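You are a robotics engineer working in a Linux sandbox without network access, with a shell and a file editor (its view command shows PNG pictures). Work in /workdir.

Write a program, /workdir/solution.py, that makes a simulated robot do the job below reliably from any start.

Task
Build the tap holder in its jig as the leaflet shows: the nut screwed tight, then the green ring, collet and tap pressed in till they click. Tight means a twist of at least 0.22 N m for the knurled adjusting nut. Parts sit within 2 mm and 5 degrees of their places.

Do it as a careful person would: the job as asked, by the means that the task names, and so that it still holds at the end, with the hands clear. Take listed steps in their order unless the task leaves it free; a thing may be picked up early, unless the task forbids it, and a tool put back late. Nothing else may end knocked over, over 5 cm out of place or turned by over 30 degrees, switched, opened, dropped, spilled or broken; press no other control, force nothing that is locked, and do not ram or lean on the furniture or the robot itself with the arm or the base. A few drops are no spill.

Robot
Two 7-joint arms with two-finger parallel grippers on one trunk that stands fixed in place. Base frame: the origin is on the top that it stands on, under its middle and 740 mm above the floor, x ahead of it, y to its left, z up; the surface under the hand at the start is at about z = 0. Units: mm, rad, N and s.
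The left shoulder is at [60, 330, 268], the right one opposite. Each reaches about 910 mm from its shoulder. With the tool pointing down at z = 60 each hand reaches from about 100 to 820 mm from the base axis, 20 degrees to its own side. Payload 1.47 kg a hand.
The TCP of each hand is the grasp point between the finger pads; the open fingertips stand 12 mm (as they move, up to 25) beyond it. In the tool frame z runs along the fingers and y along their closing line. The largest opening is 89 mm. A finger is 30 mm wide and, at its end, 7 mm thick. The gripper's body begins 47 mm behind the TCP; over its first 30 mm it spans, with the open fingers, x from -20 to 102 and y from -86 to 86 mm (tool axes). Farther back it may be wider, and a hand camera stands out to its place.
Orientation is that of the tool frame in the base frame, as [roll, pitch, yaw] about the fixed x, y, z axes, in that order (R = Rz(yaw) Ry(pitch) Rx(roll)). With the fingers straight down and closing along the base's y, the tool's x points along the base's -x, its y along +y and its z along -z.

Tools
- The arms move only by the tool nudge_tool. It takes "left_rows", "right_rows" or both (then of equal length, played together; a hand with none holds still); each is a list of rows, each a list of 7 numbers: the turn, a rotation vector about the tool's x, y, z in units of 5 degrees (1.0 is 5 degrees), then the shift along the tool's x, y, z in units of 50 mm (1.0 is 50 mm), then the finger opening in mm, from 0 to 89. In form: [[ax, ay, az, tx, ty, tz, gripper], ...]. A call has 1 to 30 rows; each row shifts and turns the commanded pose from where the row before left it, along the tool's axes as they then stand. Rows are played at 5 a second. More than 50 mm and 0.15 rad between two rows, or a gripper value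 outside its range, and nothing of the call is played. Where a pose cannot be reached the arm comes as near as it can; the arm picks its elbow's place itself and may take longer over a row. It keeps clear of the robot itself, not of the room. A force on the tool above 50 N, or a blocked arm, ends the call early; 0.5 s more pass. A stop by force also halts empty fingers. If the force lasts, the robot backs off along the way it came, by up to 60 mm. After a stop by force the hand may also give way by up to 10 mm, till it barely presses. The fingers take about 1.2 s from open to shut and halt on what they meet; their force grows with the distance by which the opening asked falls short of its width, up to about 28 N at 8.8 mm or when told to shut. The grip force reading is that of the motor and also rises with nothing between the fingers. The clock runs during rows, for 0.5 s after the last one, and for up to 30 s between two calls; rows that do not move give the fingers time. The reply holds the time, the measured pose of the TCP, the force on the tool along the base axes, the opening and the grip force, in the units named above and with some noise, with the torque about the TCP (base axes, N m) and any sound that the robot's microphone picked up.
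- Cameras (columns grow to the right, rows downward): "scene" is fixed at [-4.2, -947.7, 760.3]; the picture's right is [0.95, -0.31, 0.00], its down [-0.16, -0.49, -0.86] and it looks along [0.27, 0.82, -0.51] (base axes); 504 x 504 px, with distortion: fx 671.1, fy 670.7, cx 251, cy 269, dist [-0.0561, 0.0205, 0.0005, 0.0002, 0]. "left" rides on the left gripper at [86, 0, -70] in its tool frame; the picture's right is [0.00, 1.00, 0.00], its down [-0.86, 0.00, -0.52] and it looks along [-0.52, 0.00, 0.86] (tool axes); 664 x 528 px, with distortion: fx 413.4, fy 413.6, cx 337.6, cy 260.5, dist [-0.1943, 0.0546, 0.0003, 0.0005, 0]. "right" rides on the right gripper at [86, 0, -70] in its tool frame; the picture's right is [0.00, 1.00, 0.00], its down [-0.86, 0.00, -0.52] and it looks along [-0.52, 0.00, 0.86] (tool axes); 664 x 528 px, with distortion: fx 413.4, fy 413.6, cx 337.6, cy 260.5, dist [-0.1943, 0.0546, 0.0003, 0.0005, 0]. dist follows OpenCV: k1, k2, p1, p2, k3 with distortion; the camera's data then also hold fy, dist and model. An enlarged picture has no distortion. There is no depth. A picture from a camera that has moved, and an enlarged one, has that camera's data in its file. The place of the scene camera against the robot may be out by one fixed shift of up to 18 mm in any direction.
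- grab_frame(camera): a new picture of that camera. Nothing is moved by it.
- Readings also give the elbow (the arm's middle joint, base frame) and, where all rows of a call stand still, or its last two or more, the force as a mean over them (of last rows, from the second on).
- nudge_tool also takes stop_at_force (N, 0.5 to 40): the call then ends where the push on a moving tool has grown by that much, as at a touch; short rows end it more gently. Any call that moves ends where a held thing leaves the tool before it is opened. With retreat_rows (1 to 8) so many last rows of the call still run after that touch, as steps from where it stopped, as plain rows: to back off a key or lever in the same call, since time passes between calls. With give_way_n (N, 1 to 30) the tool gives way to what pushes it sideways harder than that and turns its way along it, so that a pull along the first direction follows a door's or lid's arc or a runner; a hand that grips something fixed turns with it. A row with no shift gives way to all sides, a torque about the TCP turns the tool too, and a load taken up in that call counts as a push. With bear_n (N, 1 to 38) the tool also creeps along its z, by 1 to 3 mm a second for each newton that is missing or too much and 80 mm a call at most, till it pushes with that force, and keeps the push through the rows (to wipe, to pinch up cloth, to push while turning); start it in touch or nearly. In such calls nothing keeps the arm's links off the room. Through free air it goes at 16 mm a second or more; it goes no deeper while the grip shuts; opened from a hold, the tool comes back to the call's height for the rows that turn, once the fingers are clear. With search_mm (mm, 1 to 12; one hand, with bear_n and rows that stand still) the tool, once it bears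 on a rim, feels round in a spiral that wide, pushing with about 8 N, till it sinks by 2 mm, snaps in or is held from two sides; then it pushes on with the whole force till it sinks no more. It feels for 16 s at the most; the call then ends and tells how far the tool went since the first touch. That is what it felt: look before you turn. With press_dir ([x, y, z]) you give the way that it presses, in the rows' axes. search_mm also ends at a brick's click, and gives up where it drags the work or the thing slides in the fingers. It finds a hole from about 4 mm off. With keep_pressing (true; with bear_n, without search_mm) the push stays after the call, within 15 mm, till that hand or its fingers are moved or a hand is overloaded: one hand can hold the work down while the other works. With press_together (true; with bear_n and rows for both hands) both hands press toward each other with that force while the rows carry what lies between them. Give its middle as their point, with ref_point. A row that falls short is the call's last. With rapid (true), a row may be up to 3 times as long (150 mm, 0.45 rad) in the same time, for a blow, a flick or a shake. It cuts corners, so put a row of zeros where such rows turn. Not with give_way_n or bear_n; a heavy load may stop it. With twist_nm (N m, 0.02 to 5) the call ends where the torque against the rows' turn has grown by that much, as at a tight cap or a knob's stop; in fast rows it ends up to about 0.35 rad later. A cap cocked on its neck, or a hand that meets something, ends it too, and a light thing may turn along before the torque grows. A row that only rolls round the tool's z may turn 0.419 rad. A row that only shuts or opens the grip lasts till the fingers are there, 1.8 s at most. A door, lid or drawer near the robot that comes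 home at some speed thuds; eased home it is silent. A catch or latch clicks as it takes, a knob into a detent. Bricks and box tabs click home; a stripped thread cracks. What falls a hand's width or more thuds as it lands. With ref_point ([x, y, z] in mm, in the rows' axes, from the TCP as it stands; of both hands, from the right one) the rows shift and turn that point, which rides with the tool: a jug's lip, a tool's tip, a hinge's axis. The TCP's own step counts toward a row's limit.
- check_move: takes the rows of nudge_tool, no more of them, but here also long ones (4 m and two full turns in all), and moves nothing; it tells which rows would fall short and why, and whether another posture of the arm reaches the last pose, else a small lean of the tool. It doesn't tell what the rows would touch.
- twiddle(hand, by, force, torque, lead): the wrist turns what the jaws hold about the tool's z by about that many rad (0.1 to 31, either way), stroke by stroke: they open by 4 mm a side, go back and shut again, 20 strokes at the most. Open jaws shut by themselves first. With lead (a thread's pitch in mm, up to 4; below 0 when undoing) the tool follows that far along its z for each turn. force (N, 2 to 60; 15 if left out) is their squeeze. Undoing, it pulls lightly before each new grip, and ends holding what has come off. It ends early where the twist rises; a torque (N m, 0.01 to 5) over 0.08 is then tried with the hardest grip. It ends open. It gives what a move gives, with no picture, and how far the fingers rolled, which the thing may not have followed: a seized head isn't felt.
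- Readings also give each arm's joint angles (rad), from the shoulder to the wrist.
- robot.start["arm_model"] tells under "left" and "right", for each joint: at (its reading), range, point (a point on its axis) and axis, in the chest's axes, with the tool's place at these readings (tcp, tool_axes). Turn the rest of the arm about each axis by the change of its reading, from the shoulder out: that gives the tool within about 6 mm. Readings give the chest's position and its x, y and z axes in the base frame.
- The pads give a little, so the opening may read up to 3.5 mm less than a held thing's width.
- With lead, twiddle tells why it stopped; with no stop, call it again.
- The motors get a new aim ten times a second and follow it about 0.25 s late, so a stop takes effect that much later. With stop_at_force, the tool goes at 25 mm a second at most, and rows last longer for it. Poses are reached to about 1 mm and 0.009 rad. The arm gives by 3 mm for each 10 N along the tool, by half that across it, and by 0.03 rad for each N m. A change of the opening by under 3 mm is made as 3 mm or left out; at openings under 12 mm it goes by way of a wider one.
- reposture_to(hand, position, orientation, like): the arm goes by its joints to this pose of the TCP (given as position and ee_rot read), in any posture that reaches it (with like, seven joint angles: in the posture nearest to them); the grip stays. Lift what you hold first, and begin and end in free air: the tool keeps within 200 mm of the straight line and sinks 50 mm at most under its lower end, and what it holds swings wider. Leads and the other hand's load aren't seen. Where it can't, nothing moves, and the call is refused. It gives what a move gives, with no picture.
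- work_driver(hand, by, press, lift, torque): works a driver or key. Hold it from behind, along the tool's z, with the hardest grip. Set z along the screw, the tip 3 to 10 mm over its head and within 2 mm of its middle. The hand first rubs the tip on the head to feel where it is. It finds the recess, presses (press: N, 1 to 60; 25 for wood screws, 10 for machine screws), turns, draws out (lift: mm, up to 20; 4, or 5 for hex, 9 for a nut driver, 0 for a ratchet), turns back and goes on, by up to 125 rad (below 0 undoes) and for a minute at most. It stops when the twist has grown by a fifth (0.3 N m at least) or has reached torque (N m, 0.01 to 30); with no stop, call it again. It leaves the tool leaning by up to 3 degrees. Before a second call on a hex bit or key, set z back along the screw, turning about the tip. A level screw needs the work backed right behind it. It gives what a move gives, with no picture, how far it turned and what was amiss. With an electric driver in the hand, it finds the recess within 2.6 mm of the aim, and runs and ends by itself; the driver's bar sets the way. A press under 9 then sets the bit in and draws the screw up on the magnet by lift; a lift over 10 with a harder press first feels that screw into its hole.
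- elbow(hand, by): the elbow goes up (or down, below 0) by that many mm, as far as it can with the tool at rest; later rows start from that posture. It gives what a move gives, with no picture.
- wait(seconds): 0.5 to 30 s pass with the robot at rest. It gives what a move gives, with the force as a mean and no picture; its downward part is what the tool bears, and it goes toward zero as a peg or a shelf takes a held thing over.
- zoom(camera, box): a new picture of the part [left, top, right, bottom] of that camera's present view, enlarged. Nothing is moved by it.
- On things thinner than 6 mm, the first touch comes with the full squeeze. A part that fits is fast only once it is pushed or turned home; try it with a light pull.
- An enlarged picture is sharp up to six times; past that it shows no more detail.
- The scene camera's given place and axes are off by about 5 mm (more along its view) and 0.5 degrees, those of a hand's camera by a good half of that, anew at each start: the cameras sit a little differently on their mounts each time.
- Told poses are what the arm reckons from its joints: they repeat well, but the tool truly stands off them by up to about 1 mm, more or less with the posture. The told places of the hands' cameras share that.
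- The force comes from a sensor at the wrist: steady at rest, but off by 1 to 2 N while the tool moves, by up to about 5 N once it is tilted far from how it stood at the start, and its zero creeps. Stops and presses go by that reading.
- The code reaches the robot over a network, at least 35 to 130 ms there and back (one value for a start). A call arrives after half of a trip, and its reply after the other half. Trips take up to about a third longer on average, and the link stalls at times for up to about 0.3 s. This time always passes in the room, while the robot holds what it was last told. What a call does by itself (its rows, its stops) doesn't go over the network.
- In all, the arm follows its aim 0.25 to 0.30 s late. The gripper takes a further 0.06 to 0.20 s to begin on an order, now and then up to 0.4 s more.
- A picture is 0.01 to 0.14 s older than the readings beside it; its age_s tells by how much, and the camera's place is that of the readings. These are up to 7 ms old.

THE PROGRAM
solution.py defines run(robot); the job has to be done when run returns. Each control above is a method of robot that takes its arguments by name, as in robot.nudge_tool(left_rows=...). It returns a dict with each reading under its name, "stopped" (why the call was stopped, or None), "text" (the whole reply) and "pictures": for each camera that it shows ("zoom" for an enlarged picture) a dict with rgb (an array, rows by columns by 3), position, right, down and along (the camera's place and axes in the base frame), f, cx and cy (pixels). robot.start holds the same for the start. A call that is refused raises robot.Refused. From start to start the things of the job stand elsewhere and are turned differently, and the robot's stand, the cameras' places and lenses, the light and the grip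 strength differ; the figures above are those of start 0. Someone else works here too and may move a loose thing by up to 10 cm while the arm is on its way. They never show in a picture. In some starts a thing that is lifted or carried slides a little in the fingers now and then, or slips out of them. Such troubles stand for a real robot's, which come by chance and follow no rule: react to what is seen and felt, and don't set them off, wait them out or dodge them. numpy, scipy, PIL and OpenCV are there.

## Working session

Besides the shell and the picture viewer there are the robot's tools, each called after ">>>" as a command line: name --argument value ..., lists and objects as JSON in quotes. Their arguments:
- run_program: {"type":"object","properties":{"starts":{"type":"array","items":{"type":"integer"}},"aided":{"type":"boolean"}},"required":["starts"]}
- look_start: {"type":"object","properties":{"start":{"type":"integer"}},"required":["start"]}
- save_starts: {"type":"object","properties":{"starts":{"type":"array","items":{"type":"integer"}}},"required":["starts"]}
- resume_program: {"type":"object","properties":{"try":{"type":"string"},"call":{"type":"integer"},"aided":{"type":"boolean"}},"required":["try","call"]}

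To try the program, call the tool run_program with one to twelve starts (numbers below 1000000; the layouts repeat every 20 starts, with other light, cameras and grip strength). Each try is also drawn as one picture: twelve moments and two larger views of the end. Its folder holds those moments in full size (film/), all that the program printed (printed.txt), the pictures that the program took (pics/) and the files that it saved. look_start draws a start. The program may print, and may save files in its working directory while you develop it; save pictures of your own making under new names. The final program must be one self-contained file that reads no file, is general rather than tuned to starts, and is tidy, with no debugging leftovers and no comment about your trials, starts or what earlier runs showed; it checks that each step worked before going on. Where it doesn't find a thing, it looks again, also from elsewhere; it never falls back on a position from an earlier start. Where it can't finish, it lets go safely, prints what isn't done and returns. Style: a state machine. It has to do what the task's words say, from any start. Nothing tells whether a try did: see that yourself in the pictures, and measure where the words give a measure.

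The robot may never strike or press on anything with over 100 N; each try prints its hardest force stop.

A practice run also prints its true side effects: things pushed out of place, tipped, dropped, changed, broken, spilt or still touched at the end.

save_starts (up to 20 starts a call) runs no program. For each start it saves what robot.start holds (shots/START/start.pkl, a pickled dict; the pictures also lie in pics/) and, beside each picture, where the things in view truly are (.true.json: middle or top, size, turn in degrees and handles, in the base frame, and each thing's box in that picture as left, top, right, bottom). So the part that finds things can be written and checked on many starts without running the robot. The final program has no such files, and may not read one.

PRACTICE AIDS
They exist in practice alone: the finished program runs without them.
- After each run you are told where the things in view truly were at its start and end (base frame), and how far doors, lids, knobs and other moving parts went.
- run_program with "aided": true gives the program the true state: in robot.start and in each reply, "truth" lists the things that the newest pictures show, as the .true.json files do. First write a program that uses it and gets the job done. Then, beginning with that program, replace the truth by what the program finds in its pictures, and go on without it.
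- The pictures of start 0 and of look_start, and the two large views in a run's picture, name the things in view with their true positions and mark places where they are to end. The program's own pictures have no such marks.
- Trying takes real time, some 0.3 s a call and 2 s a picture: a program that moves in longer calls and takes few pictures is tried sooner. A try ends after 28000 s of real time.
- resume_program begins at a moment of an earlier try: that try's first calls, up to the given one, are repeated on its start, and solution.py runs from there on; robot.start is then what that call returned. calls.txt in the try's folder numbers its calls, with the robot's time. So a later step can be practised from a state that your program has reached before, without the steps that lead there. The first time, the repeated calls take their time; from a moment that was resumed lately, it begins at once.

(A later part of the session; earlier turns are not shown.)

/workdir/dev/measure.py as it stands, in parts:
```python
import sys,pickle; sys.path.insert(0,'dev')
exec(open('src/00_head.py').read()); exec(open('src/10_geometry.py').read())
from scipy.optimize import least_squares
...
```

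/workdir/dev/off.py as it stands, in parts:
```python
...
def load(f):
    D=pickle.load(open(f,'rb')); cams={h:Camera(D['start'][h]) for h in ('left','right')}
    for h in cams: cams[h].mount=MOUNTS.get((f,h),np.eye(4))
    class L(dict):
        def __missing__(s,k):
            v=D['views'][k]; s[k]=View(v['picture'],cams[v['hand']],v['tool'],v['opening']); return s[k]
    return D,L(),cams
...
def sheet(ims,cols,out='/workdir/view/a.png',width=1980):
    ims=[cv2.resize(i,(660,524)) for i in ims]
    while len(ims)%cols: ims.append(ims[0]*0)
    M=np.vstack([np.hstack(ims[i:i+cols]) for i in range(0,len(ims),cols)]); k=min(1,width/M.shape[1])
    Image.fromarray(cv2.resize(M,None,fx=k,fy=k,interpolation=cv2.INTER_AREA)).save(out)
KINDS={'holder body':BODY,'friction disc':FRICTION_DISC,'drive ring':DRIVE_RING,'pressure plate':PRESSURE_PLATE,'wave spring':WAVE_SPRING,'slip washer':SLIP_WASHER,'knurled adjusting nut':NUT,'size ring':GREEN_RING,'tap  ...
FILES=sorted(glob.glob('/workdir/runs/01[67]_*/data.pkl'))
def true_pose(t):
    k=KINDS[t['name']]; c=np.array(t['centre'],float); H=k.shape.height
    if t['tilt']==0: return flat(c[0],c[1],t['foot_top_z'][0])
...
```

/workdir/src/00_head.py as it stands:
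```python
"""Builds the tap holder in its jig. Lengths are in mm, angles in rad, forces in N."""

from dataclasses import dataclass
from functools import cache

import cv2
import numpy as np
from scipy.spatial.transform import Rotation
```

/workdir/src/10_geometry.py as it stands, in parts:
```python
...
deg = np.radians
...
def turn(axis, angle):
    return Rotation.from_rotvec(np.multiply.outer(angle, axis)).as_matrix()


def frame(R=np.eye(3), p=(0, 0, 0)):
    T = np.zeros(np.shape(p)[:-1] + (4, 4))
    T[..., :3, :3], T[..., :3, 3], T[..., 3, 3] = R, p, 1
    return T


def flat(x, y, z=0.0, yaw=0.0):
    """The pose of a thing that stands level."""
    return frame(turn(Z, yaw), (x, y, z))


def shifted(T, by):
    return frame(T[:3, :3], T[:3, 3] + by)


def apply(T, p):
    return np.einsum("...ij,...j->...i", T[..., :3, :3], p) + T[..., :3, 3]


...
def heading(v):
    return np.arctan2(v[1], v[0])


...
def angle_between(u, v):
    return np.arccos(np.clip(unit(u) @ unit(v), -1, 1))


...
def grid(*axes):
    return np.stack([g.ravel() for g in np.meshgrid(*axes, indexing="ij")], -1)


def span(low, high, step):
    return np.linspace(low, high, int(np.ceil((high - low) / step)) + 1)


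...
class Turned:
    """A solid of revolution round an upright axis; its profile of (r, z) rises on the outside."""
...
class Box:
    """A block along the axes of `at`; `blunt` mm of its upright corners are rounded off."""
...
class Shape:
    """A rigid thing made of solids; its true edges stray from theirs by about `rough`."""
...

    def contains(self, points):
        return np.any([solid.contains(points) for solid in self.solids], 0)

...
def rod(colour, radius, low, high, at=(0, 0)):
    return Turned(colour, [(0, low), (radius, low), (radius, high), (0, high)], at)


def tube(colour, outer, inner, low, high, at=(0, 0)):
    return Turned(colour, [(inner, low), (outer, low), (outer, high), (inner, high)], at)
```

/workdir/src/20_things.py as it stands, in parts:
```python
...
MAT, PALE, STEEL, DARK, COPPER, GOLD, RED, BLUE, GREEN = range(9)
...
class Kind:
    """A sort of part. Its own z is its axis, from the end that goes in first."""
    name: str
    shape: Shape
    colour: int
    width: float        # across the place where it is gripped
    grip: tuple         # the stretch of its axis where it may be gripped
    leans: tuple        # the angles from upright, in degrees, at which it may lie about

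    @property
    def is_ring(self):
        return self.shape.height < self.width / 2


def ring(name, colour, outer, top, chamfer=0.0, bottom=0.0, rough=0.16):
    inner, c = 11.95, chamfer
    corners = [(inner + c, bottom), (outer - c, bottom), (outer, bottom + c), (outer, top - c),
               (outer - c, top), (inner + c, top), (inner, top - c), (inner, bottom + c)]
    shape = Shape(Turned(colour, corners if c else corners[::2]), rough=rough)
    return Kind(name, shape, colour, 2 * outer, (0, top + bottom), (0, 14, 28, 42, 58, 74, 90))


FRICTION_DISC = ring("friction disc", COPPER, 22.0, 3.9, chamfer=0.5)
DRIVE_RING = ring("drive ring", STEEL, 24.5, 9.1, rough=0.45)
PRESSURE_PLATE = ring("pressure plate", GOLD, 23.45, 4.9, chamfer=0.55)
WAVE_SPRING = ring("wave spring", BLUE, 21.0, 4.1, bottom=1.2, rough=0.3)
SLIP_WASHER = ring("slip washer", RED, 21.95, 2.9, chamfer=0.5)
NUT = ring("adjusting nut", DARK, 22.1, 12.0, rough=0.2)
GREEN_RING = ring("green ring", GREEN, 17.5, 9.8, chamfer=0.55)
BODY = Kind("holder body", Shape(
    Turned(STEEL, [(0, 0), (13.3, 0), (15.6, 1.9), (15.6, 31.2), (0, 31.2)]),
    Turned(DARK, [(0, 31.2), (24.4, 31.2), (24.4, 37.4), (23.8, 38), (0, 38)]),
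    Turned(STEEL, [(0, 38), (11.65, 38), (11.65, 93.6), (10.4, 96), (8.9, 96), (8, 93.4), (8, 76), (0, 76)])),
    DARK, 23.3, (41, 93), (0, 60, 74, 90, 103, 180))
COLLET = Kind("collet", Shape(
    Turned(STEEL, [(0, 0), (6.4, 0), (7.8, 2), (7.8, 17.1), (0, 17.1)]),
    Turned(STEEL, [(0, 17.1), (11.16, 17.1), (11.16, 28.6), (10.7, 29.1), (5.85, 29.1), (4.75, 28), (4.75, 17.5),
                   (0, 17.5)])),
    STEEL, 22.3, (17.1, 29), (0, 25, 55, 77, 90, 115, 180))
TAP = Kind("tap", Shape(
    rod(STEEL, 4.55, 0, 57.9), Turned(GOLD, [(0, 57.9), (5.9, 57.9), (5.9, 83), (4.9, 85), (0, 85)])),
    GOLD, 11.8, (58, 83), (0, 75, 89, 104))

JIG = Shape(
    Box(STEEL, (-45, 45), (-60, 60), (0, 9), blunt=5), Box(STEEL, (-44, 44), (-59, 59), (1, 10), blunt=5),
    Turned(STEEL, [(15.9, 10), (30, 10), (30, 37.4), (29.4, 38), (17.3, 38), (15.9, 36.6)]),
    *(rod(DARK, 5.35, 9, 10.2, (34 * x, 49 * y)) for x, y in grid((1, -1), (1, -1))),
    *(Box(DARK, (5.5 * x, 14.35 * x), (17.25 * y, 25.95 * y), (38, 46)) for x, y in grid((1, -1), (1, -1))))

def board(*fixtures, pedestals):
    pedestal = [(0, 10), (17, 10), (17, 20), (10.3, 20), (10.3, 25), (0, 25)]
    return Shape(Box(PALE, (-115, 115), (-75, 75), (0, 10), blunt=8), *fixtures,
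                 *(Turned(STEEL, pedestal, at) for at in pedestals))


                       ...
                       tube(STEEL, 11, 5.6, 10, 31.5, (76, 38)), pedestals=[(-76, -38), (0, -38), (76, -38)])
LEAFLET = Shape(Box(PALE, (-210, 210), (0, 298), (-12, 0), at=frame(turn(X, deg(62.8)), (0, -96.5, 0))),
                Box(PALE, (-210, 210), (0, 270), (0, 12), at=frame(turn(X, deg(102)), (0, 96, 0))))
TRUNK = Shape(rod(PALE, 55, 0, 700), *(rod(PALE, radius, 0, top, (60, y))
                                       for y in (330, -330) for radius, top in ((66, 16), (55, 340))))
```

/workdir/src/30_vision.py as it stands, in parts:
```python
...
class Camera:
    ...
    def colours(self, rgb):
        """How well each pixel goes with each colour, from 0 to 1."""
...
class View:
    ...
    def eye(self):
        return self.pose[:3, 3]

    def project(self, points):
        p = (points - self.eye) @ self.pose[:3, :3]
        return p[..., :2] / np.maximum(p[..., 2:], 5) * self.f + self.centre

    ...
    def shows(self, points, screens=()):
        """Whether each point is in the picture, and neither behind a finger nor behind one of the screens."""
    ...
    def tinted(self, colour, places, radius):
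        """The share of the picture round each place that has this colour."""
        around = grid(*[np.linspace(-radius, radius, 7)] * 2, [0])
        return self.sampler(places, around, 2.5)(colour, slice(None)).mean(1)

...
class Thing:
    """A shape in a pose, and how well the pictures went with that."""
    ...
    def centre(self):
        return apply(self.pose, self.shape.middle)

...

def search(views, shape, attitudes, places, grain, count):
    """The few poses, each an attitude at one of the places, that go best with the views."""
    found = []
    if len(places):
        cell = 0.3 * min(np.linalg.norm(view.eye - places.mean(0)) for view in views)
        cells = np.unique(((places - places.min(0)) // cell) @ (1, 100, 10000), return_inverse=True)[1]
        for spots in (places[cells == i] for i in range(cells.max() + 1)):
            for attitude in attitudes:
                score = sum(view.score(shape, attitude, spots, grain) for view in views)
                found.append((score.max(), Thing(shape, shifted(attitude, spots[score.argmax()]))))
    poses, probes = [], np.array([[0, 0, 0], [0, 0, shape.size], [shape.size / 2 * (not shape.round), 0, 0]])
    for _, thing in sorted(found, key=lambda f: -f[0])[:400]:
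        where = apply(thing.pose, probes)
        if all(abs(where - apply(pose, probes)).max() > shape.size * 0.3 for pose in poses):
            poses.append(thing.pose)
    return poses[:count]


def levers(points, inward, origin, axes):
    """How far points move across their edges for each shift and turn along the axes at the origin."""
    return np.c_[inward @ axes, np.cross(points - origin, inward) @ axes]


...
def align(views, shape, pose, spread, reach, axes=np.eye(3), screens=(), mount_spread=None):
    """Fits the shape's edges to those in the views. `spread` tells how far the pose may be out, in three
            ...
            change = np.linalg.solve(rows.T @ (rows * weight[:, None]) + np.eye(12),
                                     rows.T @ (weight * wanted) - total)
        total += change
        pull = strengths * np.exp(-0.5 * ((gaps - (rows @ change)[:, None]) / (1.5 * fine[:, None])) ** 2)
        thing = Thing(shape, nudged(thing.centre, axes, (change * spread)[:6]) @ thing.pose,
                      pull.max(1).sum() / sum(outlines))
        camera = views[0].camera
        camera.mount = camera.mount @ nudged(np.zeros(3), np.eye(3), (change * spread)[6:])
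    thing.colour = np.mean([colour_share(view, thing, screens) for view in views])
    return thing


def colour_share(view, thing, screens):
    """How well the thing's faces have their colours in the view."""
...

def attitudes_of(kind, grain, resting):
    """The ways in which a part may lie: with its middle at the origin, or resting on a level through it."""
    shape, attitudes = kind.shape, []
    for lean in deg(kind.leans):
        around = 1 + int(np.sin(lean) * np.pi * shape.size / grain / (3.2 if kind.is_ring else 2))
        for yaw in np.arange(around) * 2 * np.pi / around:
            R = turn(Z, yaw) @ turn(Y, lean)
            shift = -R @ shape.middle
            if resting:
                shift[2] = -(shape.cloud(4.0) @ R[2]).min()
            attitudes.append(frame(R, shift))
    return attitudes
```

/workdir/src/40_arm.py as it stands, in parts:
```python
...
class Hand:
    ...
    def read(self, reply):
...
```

View /workdir/view/a.png

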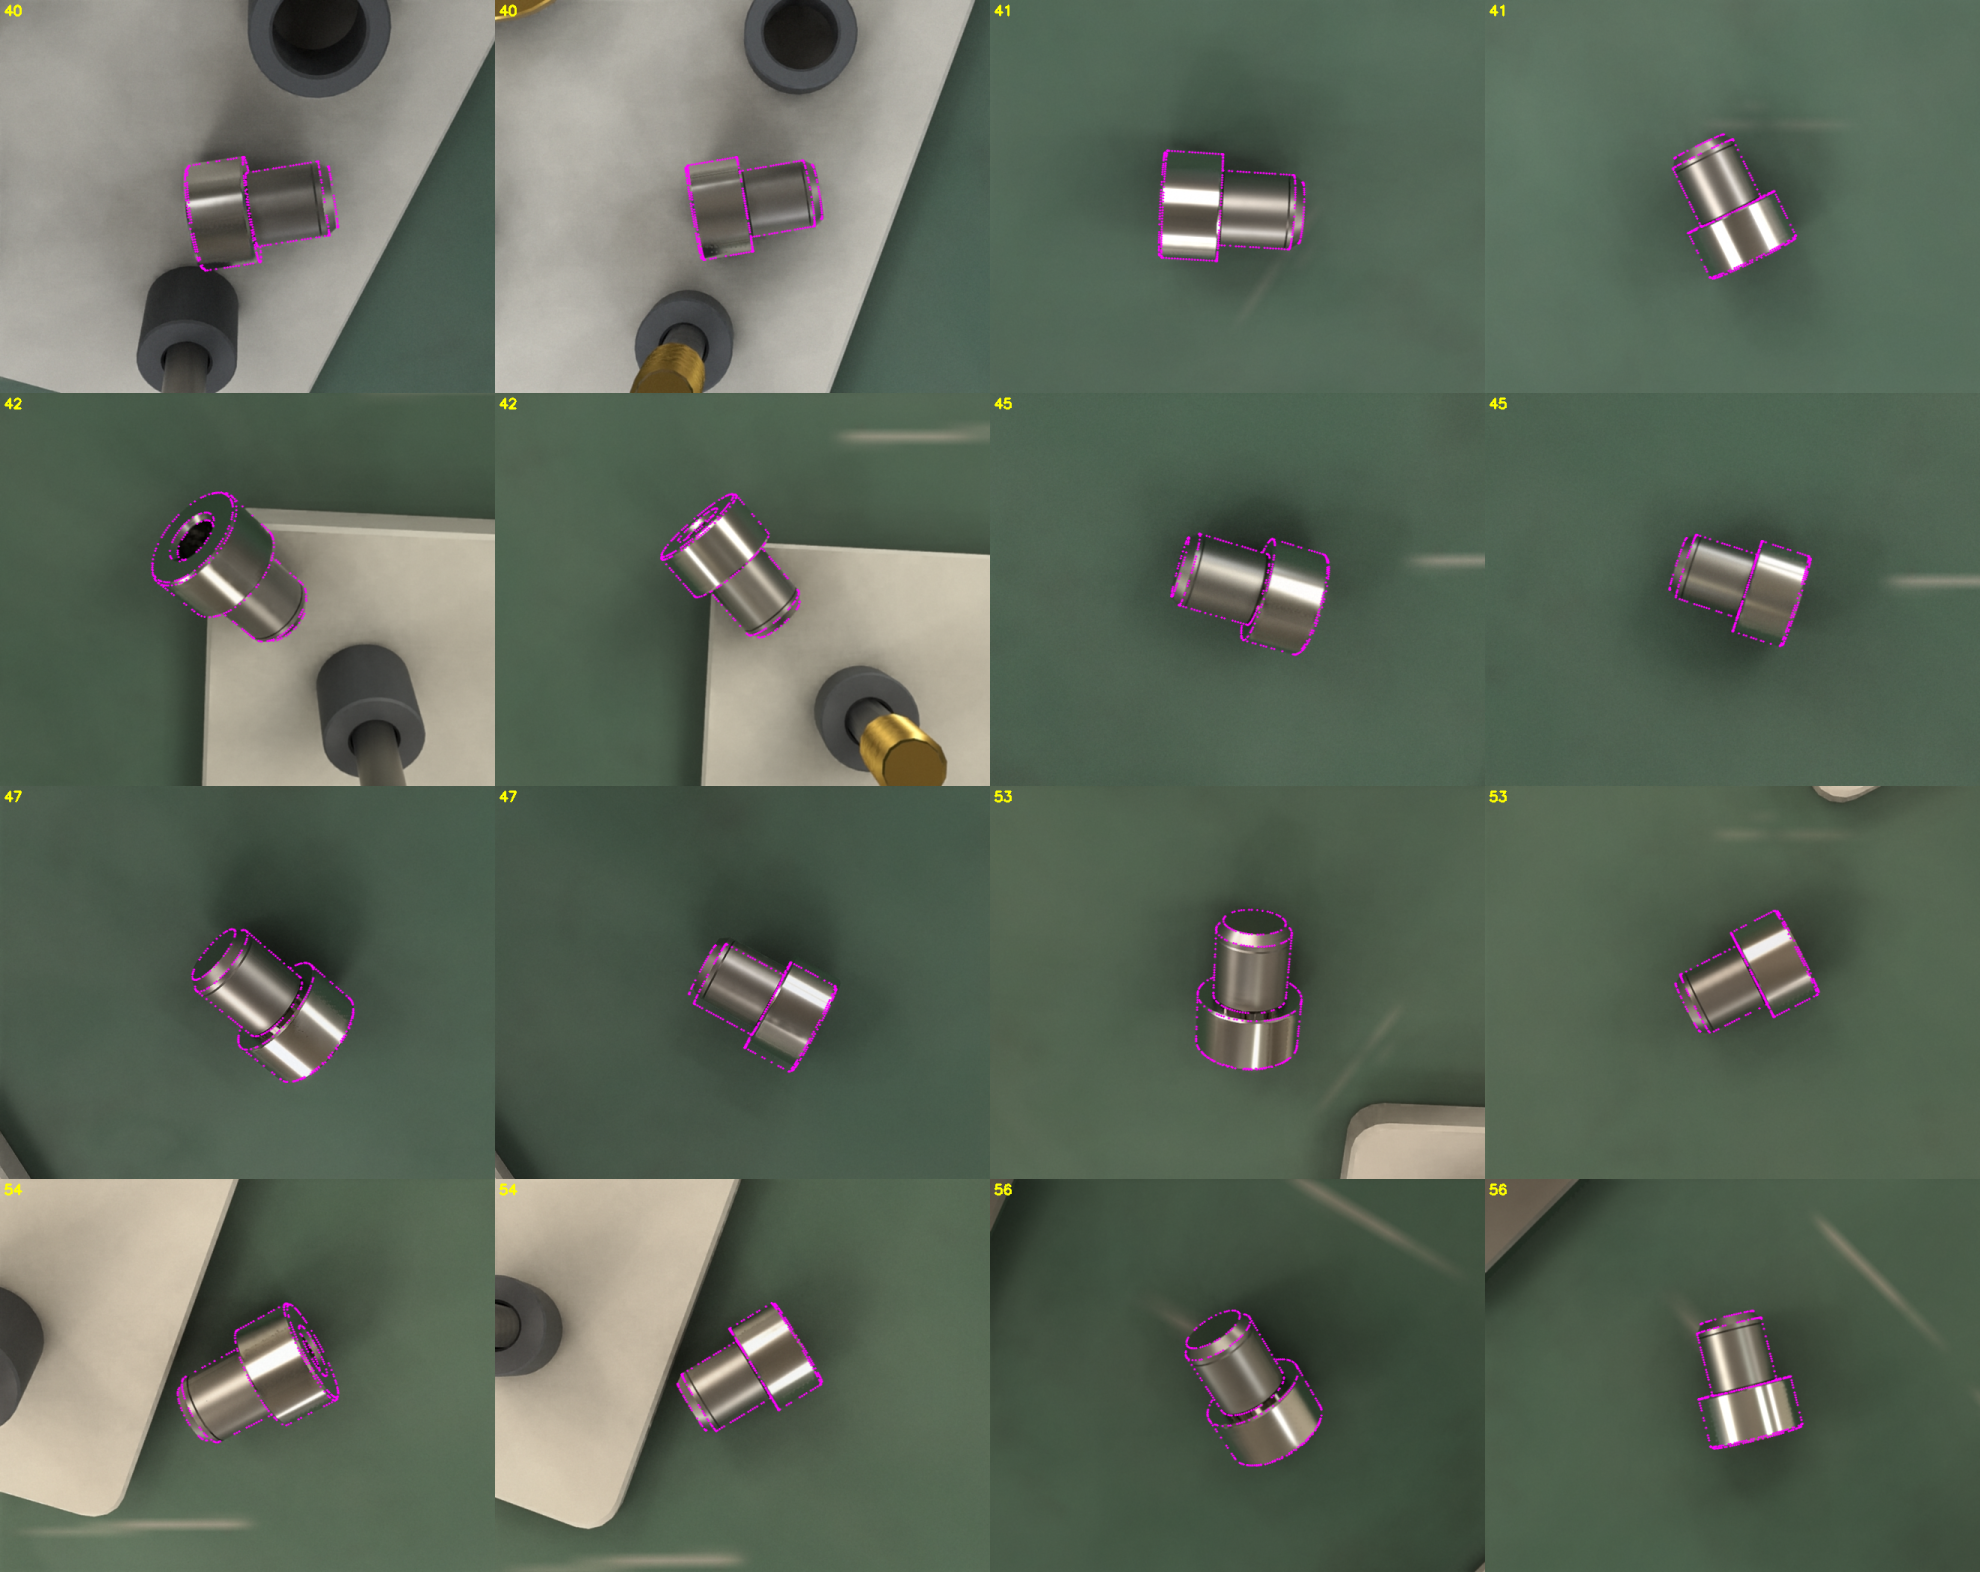

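```bash
cd /workdir && python3 - <<'E'
s=open('src/30_vision.py').read()
a=s.index('def search('); b=s.index('def levers(')
s=s[:a]+'''def search(views, shape, attitudes, places, grain):
    """For each attitude and each cell of the places, the pose that goes best with the views, after its score."""
    if not len(places):
        return
    cell = 0.3 * min(np.linalg.norm(view.eye - places.mean(0)) for view in views)
    cells = np.unique(((places - places.min(0)) // cell) @ (1, 100, 10000), return_inverse=True)[1]
    for spots in (places[cells == i] for i in range(cells.max() + 1)):
        shown = np.array([view.shows(spots + attitudes[0][:3, 3]) for view in views])
        for attitude in attitudes if shown.any() else ():
            score = sum(view.score(shape, attitude, spots, grain) * s for view, s in zip(views, shown) if s.any())
            score = score / (shown.sum(0) + 0.3)
            yield score.max(), shifted(attitude, spots[score.argmax()])


def best_few(shape, scored, count):
    """The poses with the best scores, of those that differ from each other."""
    poses, probes = [], np.array([[0, 0, 0], [0, 0, shape.size], [shape.size / 2 * (not shape.round), 0, 0]])
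    for _, pose in sorted(scored, key=lambda s: -s[0])[:400]:
        if all(abs(apply(pose, probes) - apply(other, probes)).max() > shape.size * 0.3 for other in poses):
            poses.append(pose)
    return poses[:count]


def showing(views, place):
    return [view for view in views if view.shows(place[None])[0]]


'''+s[b:]
a=s.index('def attitudes_of(')
s=s[:a].rstrip()+'\n'
s=s.replace('''    thing.colour = np.mean([colour_share(view, thing, screens) for view in views])''','''    thing.colour = np.mean([colour_share(view, thing, screens) for view in views])''')
open('src/30_vision.py','w').write(s)

s=open('src/10_geometry.py').read()
s=s.replace('''    def contains(self, points):
        return np.any(''','''    @cache
    def core(self):
        """Points spread through the inside."""
        cloud = self.cloud(10.0)
        points = np.random.default_rng(0).uniform(cloud.min(0), cloud.max(0), (600, 3))
        return points[self.contains(points)]

    def contains(self, points):
        return np.any(''')
open('src/10_geometry.py','w').write(s)

s=open('src/20_things.py').read()
s=s.replace('''    colour: int
    width: float ''','''    colour: int         # that marks it out
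    mark: float         # where along its axis it has that colour
    width: float ''')
s=s.replace("Kind(name, shape, colour, 2 * outer,","Kind(name, shape, colour, top / 2, 2 * outer,").replace("DARK, 23.3,","DARK, 35, 23.3,").replace("STEEL, 22.3,","STEEL, 16, 22.3,").replace("GOLD, 11.8,","GOLD, 71, 11.8,")
a=s.index('def board('); b=s.index('LEAFLET = ')
s=s[:a]+'''def board(rings, *fixtures):
    """A board with a pedestal for each of the rings, bare and with the rings on it."""
    pedestal = [(0, 10), (17, 10), (17, 20), (10.3, 20), (10.3, 25), (0, 25)]
    solids = [Box(PALE, (-115, 115), (-75, 75), (0, 10), blunt=8), *fixtures]
    solids += [Turned(STEEL, pedestal, at) for at in rings]
    stock = [Turned(kind.colour, kind.shape.solids[0].profile + (0, 20), at) for at, kind in rings.items()]
    return Shape(*solids), Shape(*solids, *stock)


RING_BOARD, FULL_RING_BOARD = board(
    {(-76, -38): FRICTION_DISC, (-76, 38): FRICTION_DISC, (0, -38): DRIVE_RING, (0, 38): WAVE_SPRING,
     (76, 38): SLIP_WASHER}, tube(STEEL, 21.3, 17.7, 10, 20.7, (76, -38)))
FITTINGS_BOARD, FULL_FITTINGS_BOARD = board(
    {(-76, -38): NUT, (0, -38): PRESSURE_PLATE, (76, -38): WAVE_SPRING}, rod(STEEL, 10.5, 10, 15, (-76, 38)),
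    tube(STEEL, 13, 8.6, 10, 25, (0, 38)), tube(STEEL, 11, 5.6, 10, 31.5, (76, 38)))
'''+s[b:]
open('src/20_things.py','w').write(s)
E
cat > src/50_bench.py <<'E'


# ---------------------------------------------------------------- the bench

TABLE = np.array([400.0, 0, 0])
PLAINEST_FIRST = [BODY, SLIP_WASHER, WAVE_SPRING, GREEN_RING, FRICTION_DISC, PRESSURE_PLATE, TAP, NUT, DRIVE_RING,
                  COLLET]
LOOSE, SLIDING = np.array([3, 3, 3, 0.15, 0.15, 0.15]), np.array([10, 10, 0, 0, 0, 0.1])


def attitudes_of(kind, lean, grain):
    """The ways in which a part may rest on a level at this lean, with its mark at the origin; and its height."""
    R = turn(Y, deg(lean))
    count = 1 + int(np.sin(deg(lean)) * np.pi * kind.shape.size / grain / (3.2 if kind.is_ring else 2))
    turned = turn(Z, np.arange(count) * 2 * np.pi / count) @ R
    return frame(turned, -turned @ Z * kind.mark), -((kind.shape.cloud(4.0) - Z * kind.mark) @ R[2]).min()


class Bench:
    """What is known of the things on the table."""

    def __init__(self):
        self.furniture = {TRUNK: Thing(TRUNK, np.eye(4))}
        self.loose, self.built = [], []

    def things(self, but=None):
        return [thing for thing in (*self.furniture.values(), *self.loose, *self.built) if thing is not but]

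    def near(self, place, radius, but=None):
        return [thing for thing in self.things(but)
                if np.linalg.norm((thing.cloud(12.0) - place)[:, :2], axis=1).min() < radius]

    def cloud(self, step, but=None):
        return np.vstack([thing.cloud(step) for thing in self.things(but)])

    def sightings(self, kind):
        return [thing for thing in self.loose if thing.shape is kind.shape]

    def find_furniture(self, views):
        for shape, look, yaws, grain in ((LEAFLET, LEAFLET, span(-2.7, -0.45, 0.05), 9),
                                         (JIG, JIG, span(-np.pi / 2, np.pi / 2, 0.13)[1:], 5),
                                         (RING_BOARD, FULL_RING_BOARD, span(-np.pi, np.pi, 0.1)[1:], 7),
                                         (FITTINGS_BOARD, FULL_FITTINGS_BOARD, span(-np.pi, np.pi, 0.1)[1:], 7)):
            places = TABLE + grid(span(-280, 380 if shape is LEAFLET else 200, grain), span(-480, 480, grain), [0])
            if shape is not LEAFLET:
                places = places[np.any([view.shows(places) & (view.tinted(MAT, places, 30) < 0.3) for view in views], 0)]
            poses = best_few(look, search(views, look, [flat(0, 0, 0, yaw) for yaw in yaws], places, grain), 5)
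            fits = [align(showing(views, pose[:3, 3]) or views, look, pose, SLIDING, grain * 1.3) for pose in poses]
            best = max(fits, key=lambda fit: fit.quality)
            self.debug = fits
            self.furniture[shape] = Thing(shape, best.pose, best.outline, best.colour)
            yield shape, fits

    def ground(self, around, radius, grain):
        """The places near a point on which something may rest."""
        level_places = around * (1, 1, 0) + grid(span(-min(radius, 330), min(radius, 330), grain), span(-radius, radius, grain), [0])
        places, tops = [level_places], self.cloud(8.0)
        for height in (10, 20, 38):
            support = tops[abs(tops[:, 2] - height) < 1.5] * (1, 1, 0)
            places.append(level_places[KDTree(support).query(level_places, distance_upper_bound=10)[0] < 10] + Z * height)
        return np.vstack(places)

    def clashes(self, thing, but=None):
        """Whether the thing would take up the room of another."""
        core = apply(thing.pose, thing.shape.core())
        inside = core[:, 2] < -1
        for other in self.near(thing.centre, thing.shape.size, but):
            inside |= other.shape.contains(apply(np.linalg.inv(other.pose), core))
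        return inside.mean() > 0.25

    def look_for(self, kind, views, around, radius, grain):
        """The best fit of a part of this kind near a point."""
        ground, scored = self.ground(around, radius, grain), []
        screens = [self.furniture[LEAFLET]] if LEAFLET in self.furniture else []
        for lean in kind.leans:
            attitudes, height = attitudes_of(kind, lean, grain)
            places = ground + Z * height
            places = places[np.any([view.tinted(kind.colour, places, 0.35 * kind.width) > 0.15 for view in views], 0)]
            scored += search(views, kind.shape, attitudes, places, grain)
        scored = [(score, pose) for score, pose in sorted(scored, key=lambda s: -s[0])[:150] if not self.clashes(Thing(kind.shape, pose))]
        fits = [align(showing(views, apply(pose, kind.shape.middle)), kind.shape, pose, LOOSE, 1.3 * grain) for pose in best_few(kind.shape, scored, 6)]
        return sorted((f for f in fits if not self.clashes(f)), key=lambda fit: -fit.quality)
E
sed -i 's/from scipy.spatial.transform import Rotation/from scipy.spatial import KDTree\nfrom scipy.spatial.transform import Rotation/' src/00_head.py
cat > dev/t_bench.py <<'E'
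exec(open('/workdir/dev/off.py').read())
N={LEAFLET:'leaflet',JIG:'jig',RING_BOARD:'ring board',FITTINGS_BOARD:'fittings board'}
for f in [FILES[int(i)] for i in sys.argv[1:]]:
    D,V,cams=load(f); wide=[V['wide_%s%d'%(h,k)] for h in cams for k in (0,1)]; tiles=[V['tile_%s%d'%(h,k)] for h in cams for k in (0,1)]
    B=Bench(); t=time.time()
    for shape,fits in B.find_furniture(wide):
        b=B.furniture[shape]; tr=[x for x in D['truth'] if x['name']==N[shape]]
        print(f[23:25],N[shape],b.pose[:2,3]-(tr[0]['centre'][:2] if tr else 0),'%.1f'%(np.degrees(heading(b.pose[:3,0]))-(tr[0]['yaw'] if tr else 0)),np.sort([f.quality for f in fits])[::-1],'t %.1f'%(time.time()-t)); t=time.time()
    pickle.dump({N[k]:v.pose for k,v in B.furniture.items() if k in N},open('/workdir/dev/furn%s.pkl'%f[23:25],'wb'))
    for kind in PLAINEST_FIRST:
        for i in range(2 if kind in (WAVE_SPRING,FRICTION_DISC) else 1):
            fits=B.look_for(kind,tiles,TABLE,560,2.5)
            if not fits: print('  none',kind.name); continue
            b=fits[0]; B.loose.append(b)
            tr=min((x for x in D['truth'] if KINDS.get(x['name']) is kind),key=lambda x:np.linalg.norm(b.centre-x['centre']))
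            print('  ',kind.name[:10],'err %.1f tilt %.0f/%d'%(np.linalg.norm(b.centre-tr['centre']),np.degrees(angle_between(b.axis,Z)),tr['tilt']),np.array([b.outline,b.colour]),np.array([(f.quality,np.linalg.norm(f.centre-b.centre)) for f in fits[:4]]).ravel(),'t %.1f'%(time.time()-t)); t=time.time()
E
(python3 dev/t_bench.py 0 > /tmp/a.txt 2>&1 &  python3 dev/t_bench.py 4 > /tmp/b.txt 2>&1; wait); cat /tmp/a.txt /tmp/b.txt
```

```text
40 leaflet [ 88.6  183.81] -74.7 [0.59 0.53 0.49 0.28 0.26] t 2.5
40 jig [349.88 100.19] 0.2 [1.05 0.64 0.61 0.58 0.44] t 6.2
40 ring board [-0.71 -0.34] -0.1 [1.14 0.91 0.8  0.75 0.45] t 5.1
40 fittings board [-0.44  0.42] 0.4 [1.16 0.88 0.84 0.75 0.55] t 3.6
   holder bod err 1.4 tilt 91/90 [0.68 0.59] [  0.92   0.     0.53 142.3    0.52 139.66   0.45 246.45] t 5.1
   slip washe err 1.0 tilt 1/0 [0.92 0.86] [1.27 0.   1.26 0.08 1.25 0.18 1.01 6.63] t 2.2
   wave sprin err 1.7 tilt 4/0 [0.89 0.84] [  1.23   0.     1.23   0.09   1.18 490.75   1.17 490.83] t 2.2
   wave sprin err 1.0 tilt 11/0 [0.84 0.85] [1.18 0.   1.17 0.16 1.14 0.54] t 2.0
   green ring err 0.2 tilt 21/22 [0.83 0.94] [1.21 0.   1.02 2.01 1.02 0.51 1.01 1.53] t 2.1
   friction d err 0.1 tilt 1/0 [0.91 0.86] [ 1.25  0.    1.24 76.07  1.24  0.51  1.24  0.16] t 2.2
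   friction d err 0.6 tilt 1/0 [0.89 0.88] [ 1.24  0.    1.24  0.02  0.88  6.14  0.63 19.58] t 2.3
   pressure p err 0.2 tilt 2/0 [0.86 0.86] [1.2  0.   1.19 0.07 1.18 0.04 1.18 0.11] t 2.5
   tap err 1.5 tilt 1/0 [0.58 0.8 ] [  0.9    0.     0.83 411.55   0.48 140.47   0.41 108.64] t 1.9
   adjusting  err 1.6 tilt 7/0 [0.75 0.72] [1.04 0.   1.03 1.26 0.97 1.27 0.94 1.65] t 2.6
   drive ring err 230.4 tilt 88/0 [0.3 1. ] [  0.7    0.     0.7    0.29   0.64 125.68   0.64 266.43] t 7.4
   collet err 390.4 tilt 20/90 [0.7  0.31] [  0.83   0.     0.68 330.39   0.68 329.26   0.66 331.4 ] t 7.2
47 leaflet [ 5.   -2.55] -0.8 [0.51 0.29 0.22 0.2  0.19] t 3.0
47 jig [349.96  -0.4 ] -0.1 [1.05 0.62 0.6  0.59 0.37] t 6.1
47 ring board [ 0.06 -0.58] -0.0 [1.13 0.9  0.8  0.78 0.58] t 4.7
47 fittings board [-0.65 -0.6 ] -0.4 [1.19 0.87 0.84 0.8  0.54] t 3.4
   holder bod err 0.7 tilt 103/103 [0.72 0.54] [  0.93   0.     0.59 170.01   0.53 152.05   0.47 291.3 ] t 4.6
   slip washe err 0.5 tilt 2/0 [0.88 0.86] [1.23 0.   1.22 0.05 1.22 0.06 1.15 0.04] t 1.9
   wave sprin err 2.1 tilt 3/0 [0.89 0.86] [  1.23   0.     1.17 462.     1.15   2.06   1.1  461.86] t 2.0
   wave sprin err 1.2 tilt 1/0 [0.83 0.86] [1.17 0.   1.06 0.34] t 2.0
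   green ring err 0.5 tilt 21/21 [0.85 0.97] [1.24 0.   1.24 0.04 1.23 0.04 1.02 2.71] t 2.1
   friction d err 0.3 tilt 1/0 [0.86 0.89] [ 1.22  0.    1.21 76.01  1.12 76.45  0.96 77.09] t 2.1
   friction d err 0.4 tilt 4/0 [0.86 0.88] [1.21 0.   1.21 0.21 1.15 0.07 1.12 1.43] t 2.1
   pressure p err 0.7 tilt 0/0 [0.87 0.86] [1.21 0.   1.21 0.31 1.21 0.06 1.2  0.24] t 2.1
   tap err 2.4 tilt 2/0 [0.66 0.72] [  0.95   0.     0.44 139.28   0.36 151.7 ] t 1.7
   adjusting  err 0.6 tilt 2/0 [0.78 0.69] [1.05 0.   1.05 0.45 1.   1.04 0.96 0.84] t 2.7
   drive ring err 414.3 tilt 69/0 [0.79 0.63] [  1.05   0.     0.69 169.68   0.69 169.43   0.63 306.75] t 8.2
   collet err 212.5 tilt 88/90 [0.45 1.  ] [  0.85   0.     0.77  41.09   0.69  41.34   0.69 202.68] t 7.5
```

```bash
cd /workdir && python3 - <<'E'
s=open('src/50_bench.py').read()
s=s.replace('''            places = places[np.any([view.tinted(kind.colour, places, 0.35 * kind.width) > 0.15 for view in views], 0)]
''','''            shown = np.array([view.tinted(kind.colour, places, 0.35 * kind.width) > 0.15 for view in views])
            for view, mask in zip(views, shown):
                mask[mask] = view.shows(places[mask], screens)
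            places = places[shown.any(0)]
''').replace("screens = [self.furniture[LEAFLET]] if LEAFLET in self.furniture else []","screens = [self.furniture[shape] for shape in (LEAFLET, TRUNK) if shape in self.furniture]")
s=s.replace("kind.shape, pose, LOOSE, 1.3 * grain) for","kind.shape, pose, LOOSE, 1.3 * grain, screens=screens) for")
open('src/50_bench.py','w').write(s)
E
cat > dev/t_bench.py <<'E'
exec(open('/workdir/dev/off.py').read())
N={LEAFLET:'leaflet',JIG:'jig',RING_BOARD:'ring board',FITTINGS_BOARD:'fittings board'}
def bench(f,D,wide):
    B=Bench(); p='/workdir/dev/furn%s.pkl'%f[23:25]
    if not os.path.exists(p):
        list(B.find_furniture(wide)); pickle.dump({N[k]:v.pose for k,v in B.furniture.items() if k in N},open(p,'wb'))
    F=pickle.load(open(p,'rb')); B.furniture.update({k:Thing(k,F[n]) for k,n in N.items()})
    tr=[x for x in D['truth'] if x['name']=='leaflet'][0]; B.furniture[LEAFLET]=Thing(LEAFLET,flat(*tr['centre'][:2],0,deg(tr['yaw'])))
    return B
if __name__=='__main__':
  ims=[]
  for f in [FILES[int(i)] for i in sys.argv[1:]]:
    D,V,cams=load(f); wide=[V['wide_%s%d'%(h,k)] for h in cams for k in (0,1)]; tiles=[V['tile_%s%d'%(h,k)] for h in cams for k in (0,1)]
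    B=bench(f,D,wide); t=time.time(); print(f[23:25])
    for x in D['truth']:
        k=KINDS.get(x['name'])
        if k and k not in (COLLET,BODY,GREEN_RING,DRIVE_RING): B.loose.append(Thing(k.shape,true_pose(x)))
    for kind in (BODY,GREEN_RING,DRIVE_RING,COLLET):
            fits=B.look_for(kind,tiles,TABLE,560,2.5)
            if not fits: print('  none',kind.name); continue
            b=fits[0]; B.loose.append(b)
            tr=min((x for x in D['truth'] if KINDS.get(x['name']) is kind),key=lambda x:np.linalg.norm(b.centre-x['centre']))
            print('  ',kind.name[:10],b.centre.round(),'tilt %.0f/%d'%(np.degrees(angle_between(b.axis,Z)),tr['tilt']),np.array([b.outline,b.colour]),' '.join('%.2f@%.0f'%(f.quality,np.linalg.norm(f.centre-tr['centre'])) for f in fits),'t %.1f'%(time.time()-t)); t=time.time()
E
(python3 dev/t_bench.py 0 1 2 3 > /tmp/a.txt 2>&1 &  python3 dev/t_bench.py 4 5 6 7 8 > /tmp/b.txt 2>&1; wait); cat /tmp/a.txt /tmp/b.txt
```

```text
40
   holder bod [489. 120.  23.] tilt 91/90 [0.68 0.59] 0.92@1 0.76@11 0.58@140 0.54@36 0.52@139 0.45@246 t 5.8
   green ring [294.  59.  11.] tilt 21/22 [0.83 0.94] 1.21@0 1.02@2 1.02@1 1.01@2 0.98@3 0.85@3 t 2.4
   drive ring [387.  98.  23.] tilt 88/0 [0.3 1. ] 0.70@235 0.70@234 0.58@107 0.58@106 t 18.0
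   collet [ 370. -161.   21.] tilt 45/90 [0.46 0.7 ] 0.74@46 0.68@418 0.68@411 0.66@411 t 17.8
41
   holder bod [217. -26.  48.] tilt 0/0 [0.73 0.55] 0.95@1 0.61@119 0.58@135 0.57@8 0.53@120 t 5.9
   green ring [ 352. -402.    6.] tilt 2/0 [0.88 1.  ] 1.28@1 1.25@4 1.25@4 1.18@2 1.13@4 1.02@10 t 2.1
   drive ring [515.  96.  25.] tilt 71/0 [0.69 0.25] 0.79@251 0.75@232 0.75@232 0.66@291 t 18.8
   collet [ 407. -234.   22.] tilt 40/90 [0.55 0.75] 0.85@235 0.84@238 0.71@428 0.70@431 0.65@427 t 19.2
42
   holder bod [138. 107.  49.] tilt 1/0 [0.72 0.49] 0.92@2 0.58@269 0.54@158 0.52@345 0.51@355 0.45@157 t 5.3
   green ring [ 393. -122.    4.] tilt 1/0 [0.82 1.  ] 1.22@1 1.20@1 1.07@2 0.99@5 0.93@2 0.90@6 t 2.3
   drive ring [ 341. -101.   27.] tilt 90/0 [0.68 0.81] 1.00@255 0.99@255 0.88@395 0.75@483 0.70@471 t 18.6
   collet [ 277. -117.   47.] tilt 80/77 [0.4  0.93] 0.77@316 0.75@352 0.73@106 0.68@503 t 18.4
45
   holder bod [211. -32.  49.] tilt 0/0 [0.67 0.51] 0.87@1 0.54@139 0.54@251 0.51@6 0.50@140 0.48@159 t 5.7
   green ring [ 406. -222.    6.] tilt 8/0 [0.77 0.99] 1.17@1 1.15@1 1.06@3 1.04@5 1.02@5 1.02@4 t 2.4
   drive ring [403. 201.  42.] tilt 87/0 [0.64 0.46] 0.82@215 0.82@215 0.71@205 0.70@204 0.67@76 t 20.0
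   collet [376.   2.  51.] tilt 89/90 [0.43 1.  ] 0.83@369 0.77@365 0.71@365 0.70@360 t 19.7
47
   holder bod [486.  83.  22.] tilt 103/103 [0.72 0.54] 0.93@1 0.59@171 0.53@152 0.47@291 0.47@160 t 5.7
   green ring [297. -58.  11.] tilt 21/21 [0.85 0.97] 1.24@0 1.24@0 1.23@0 1.02@3 1.00@2 0.99@2 t 2.6
   drive ring [546. -76.  25.] tilt 69/0 [0.81 0.62] 1.06@428 0.69@247 0.69@247 0.61@111 t 17.8
   collet [376.   1.  52.] tilt 88/90 [0.45 1.  ] 0.85@213 0.77@215 0.69@222 0.69@374 0.66@368 0.63@373 t 17.7
53
   holder bod [151. 111.  49.] tilt 0/0 [0.78 0.47] 0.97@1 0.60@257 0.59@181 0.57@262 0.37@287 t 5.8
   green ring [219. -75.  15.] tilt 1/0 [0.88 0.81] 1.20@0 1.17@0 1.07@1 0.88@1 0.87@0 0.78@2 t 2.4
   drive ring [ 485. -202.   38.] tilt 75/0 [0.67 0.81] 0.99@383 0.78@189 0.77@189 0.58@244 t 19.5
   collet [380. -77.  24.] tilt 85/90 [0.45 0.97] 0.84@340 0.77@461 0.73@200 0.72@226 0.71@462 t 19.5
54
Traceback (most recent call last):
  File "/workdir/dev/t_bench.py", line 19, in <module>
    fits=B.look_for(kind,tiles,TABLE,560,2.5)
  File "/workdir/src/50_bench.py", line 73, in look_for
    ground, scored = self.ground(around, radius, grain), []
                     ~~~~~~~~~~~^^^^^^^^^^^^^^^^^^^^^^^
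  File "/workdir/src/50_bench.py", line 57, in ground
    places, tops = [level_places], self.cloud(8.0)
                                   ~~~~~~~~~~^^^^^
  File "/workdir/src/50_bench.py", line 34, in cloud
    return np.vstack([thing.cloud(step) for thing in self.things(but)])
                      ~~~~~~~~~~~^^^^^^
  File "/workdir/src/30_vision.py", line 200, in cloud
    return apply(self.pose, self.shape.cloud(step))
  File "/workdir/src/10_geometry.py", line 32, in apply
    return np.einsum("...ij,...j->...i", T[..., :3, :3], p) + T[..., :3, 3]
                                         ~^^^^^^^^^^^^^
TypeError: 'NoneType' object is not subscriptable
```

```bash
cd /workdir && cat > dev/t_dbg.py <<'E'
__name__='x'
exec(open('/workdir/dev/t_bench.py').read())
ims=[]
for f in FILES:
    D,V,cams=load(f); tiles=[V['tile_%s%d'%(h,k)] for h in cams for k in (0,1)]
    print(f[23:25],[(x['name'],x['centre'],x['tilt']) for x in D['truth'] if x['name'] in KINDS and x['tilt'] and KINDS[x['name']] not in (BODY,COLLET,GREEN_RING)])
    for n in ('tap collet','drive ring'):
        kind=KINDS[n]; c=np.array([x for x in D['truth'] if x['name']==n][0]['centre']); vs=showing(tiles,c); sc=[]
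        for lean in kind.leans:
            A,h=attitudes_of(kind,lean,2.5); sc+=search(vs,kind.shape,A,c+grid(span(-5,5,2.5),span(-5,5,2.5),[0]),2.5)
        fits=[align(vs,kind.shape,p,LOOSE,3.2) for p in best_few(kind.shape,sc,3)]
        print('  ',n,len(vs),'%.2f'%max(s for s,_ in sc),np.array([(t.outline,t.colour) for t in fits]).ravel(),[v.tinted(STEEL,c[None],.35*kind.width) for v in vs])
        if vs:
            v=vs[0]; x,y=v.project(c).astype(int); C=v.camera.colours(v.rgb)
            crop=lambda a: cv2.resize(cv2.getRectSubPix(a,(100,80),(int(x),int(y))),(660,524))
            ims+=[crop(v.rgb),crop(np.uint8(255*np.dstack([C[STEEL],C[MAT],C[PALE]])))]
sheet(ims,8)
E
python3 dev/t_dbg.py
```

```text
40 []
   tap collet 3 0.55 [0.32 0.88 0.34 0.85 0.35 0.88] [array([0.88], dtype=float32), array([0.96], dtype=float32), array([0.94], dtype=float32)]
   drive ring 2 0.74 [0.52 0.49 0.48 0.44 0.49 0.44] [array([0.58], dtype=float32), array([0.44], dtype=float32)]
41 []
   tap collet 2 0.52 [0.36 0.37 0.35 0.44 0.34 0.34] [array([0.51], dtype=float32), array([0.48], dtype=float32)]
   drive ring 3 0.77 [0.49 0.52 0.44 0.53 0.48 0.51] [array([0.66], dtype=float32), array([0.51], dtype=float32), array([0.42], dtype=float32)]
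42 []
   tap collet 1 0.54 [0.46 0.78 0.43 0.62 0.57 0.5 ] [array([0.69], dtype=float32)]
   drive ring 3 0.75 [0.44 0.5  0.39 0.44 0.41 0.5 ] [array([0.56], dtype=float32), array([0.53], dtype=float32), array([0.49], dtype=float32)]
45 []
   tap collet 2 0.43 [0.39 0.47 0.35 0.46 0.33 0.45] [array([0.67], dtype=float32), array([0.64], dtype=float32)]
   drive ring 3 0.78 [0.46 0.45 0.44 0.41 0.44 0.44] [array([0.48], dtype=float32), array([0.51], dtype=float32), array([0.47], dtype=float32)]
47 []
   tap collet 3 0.48 [0.4  0.46 0.53 0.39 0.38 0.36] [array([0.53], dtype=float32), array([0.67], dtype=float32), array([0.48], dtype=float32)]
   drive ring 3 0.80 [0.52 0.42 0.42 0.43 0.44 0.41] [array([0.45], dtype=float32), array([0.52], dtype=float32), array([0.44], dtype=float32)]
53 []
   tap collet 2 0.45 [0.38 0.4  0.43 0.47 0.46 0.37] [array([0.63], dtype=float32), array([0.43], dtype=float32)]
   drive ring 3 0.75 [0.53 0.53 0.51 0.5  0.51 0.46] [array([0.7], dtype=float32), array([0.54], dtype=float32), array([0.5], dtype=float32)]
54 [('machine tap', [276.0, -310.0, 53.0], 2)]
   tap collet 2 0.48 [0.53 0.61 0.47 0.58 0.46 0.57] [array([0.63], dtype=float32), array([0.69], dtype=float32)]
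   drive ring 3 0.77 [0.48 0.54 0.46 0.51 0.44 0.55] [array([0.56], dtype=float32), array([0.69], dtype=float32), array([0.47], dtype=float32)]
56 []
   tap collet 2 0.46 [0.32 0.44 0.35 0.39 0.45 0.43] [array([0.63], dtype=float32), array([0.52], dtype=float32)]
   drive ring 3 0.75 [0.47 0.48 0.42 0.46 0.43 0.44] [array([0.52], dtype=float32), array([0.5], dtype=float32), array([0.5], dtype=float32)]
58 []
   tap collet 2 0.49 [0.42 0.47 0.41 0.51 0.4  0.48] [array([0.64], dtype=float32), array([0.66], dtype=float32)]
   drive ring 2 0.81 [0.52 0.64 0.5  0.62 0.5  0.6 ] [array([0.86], dtype=float32), array([0.48], dtype=float32)]
```

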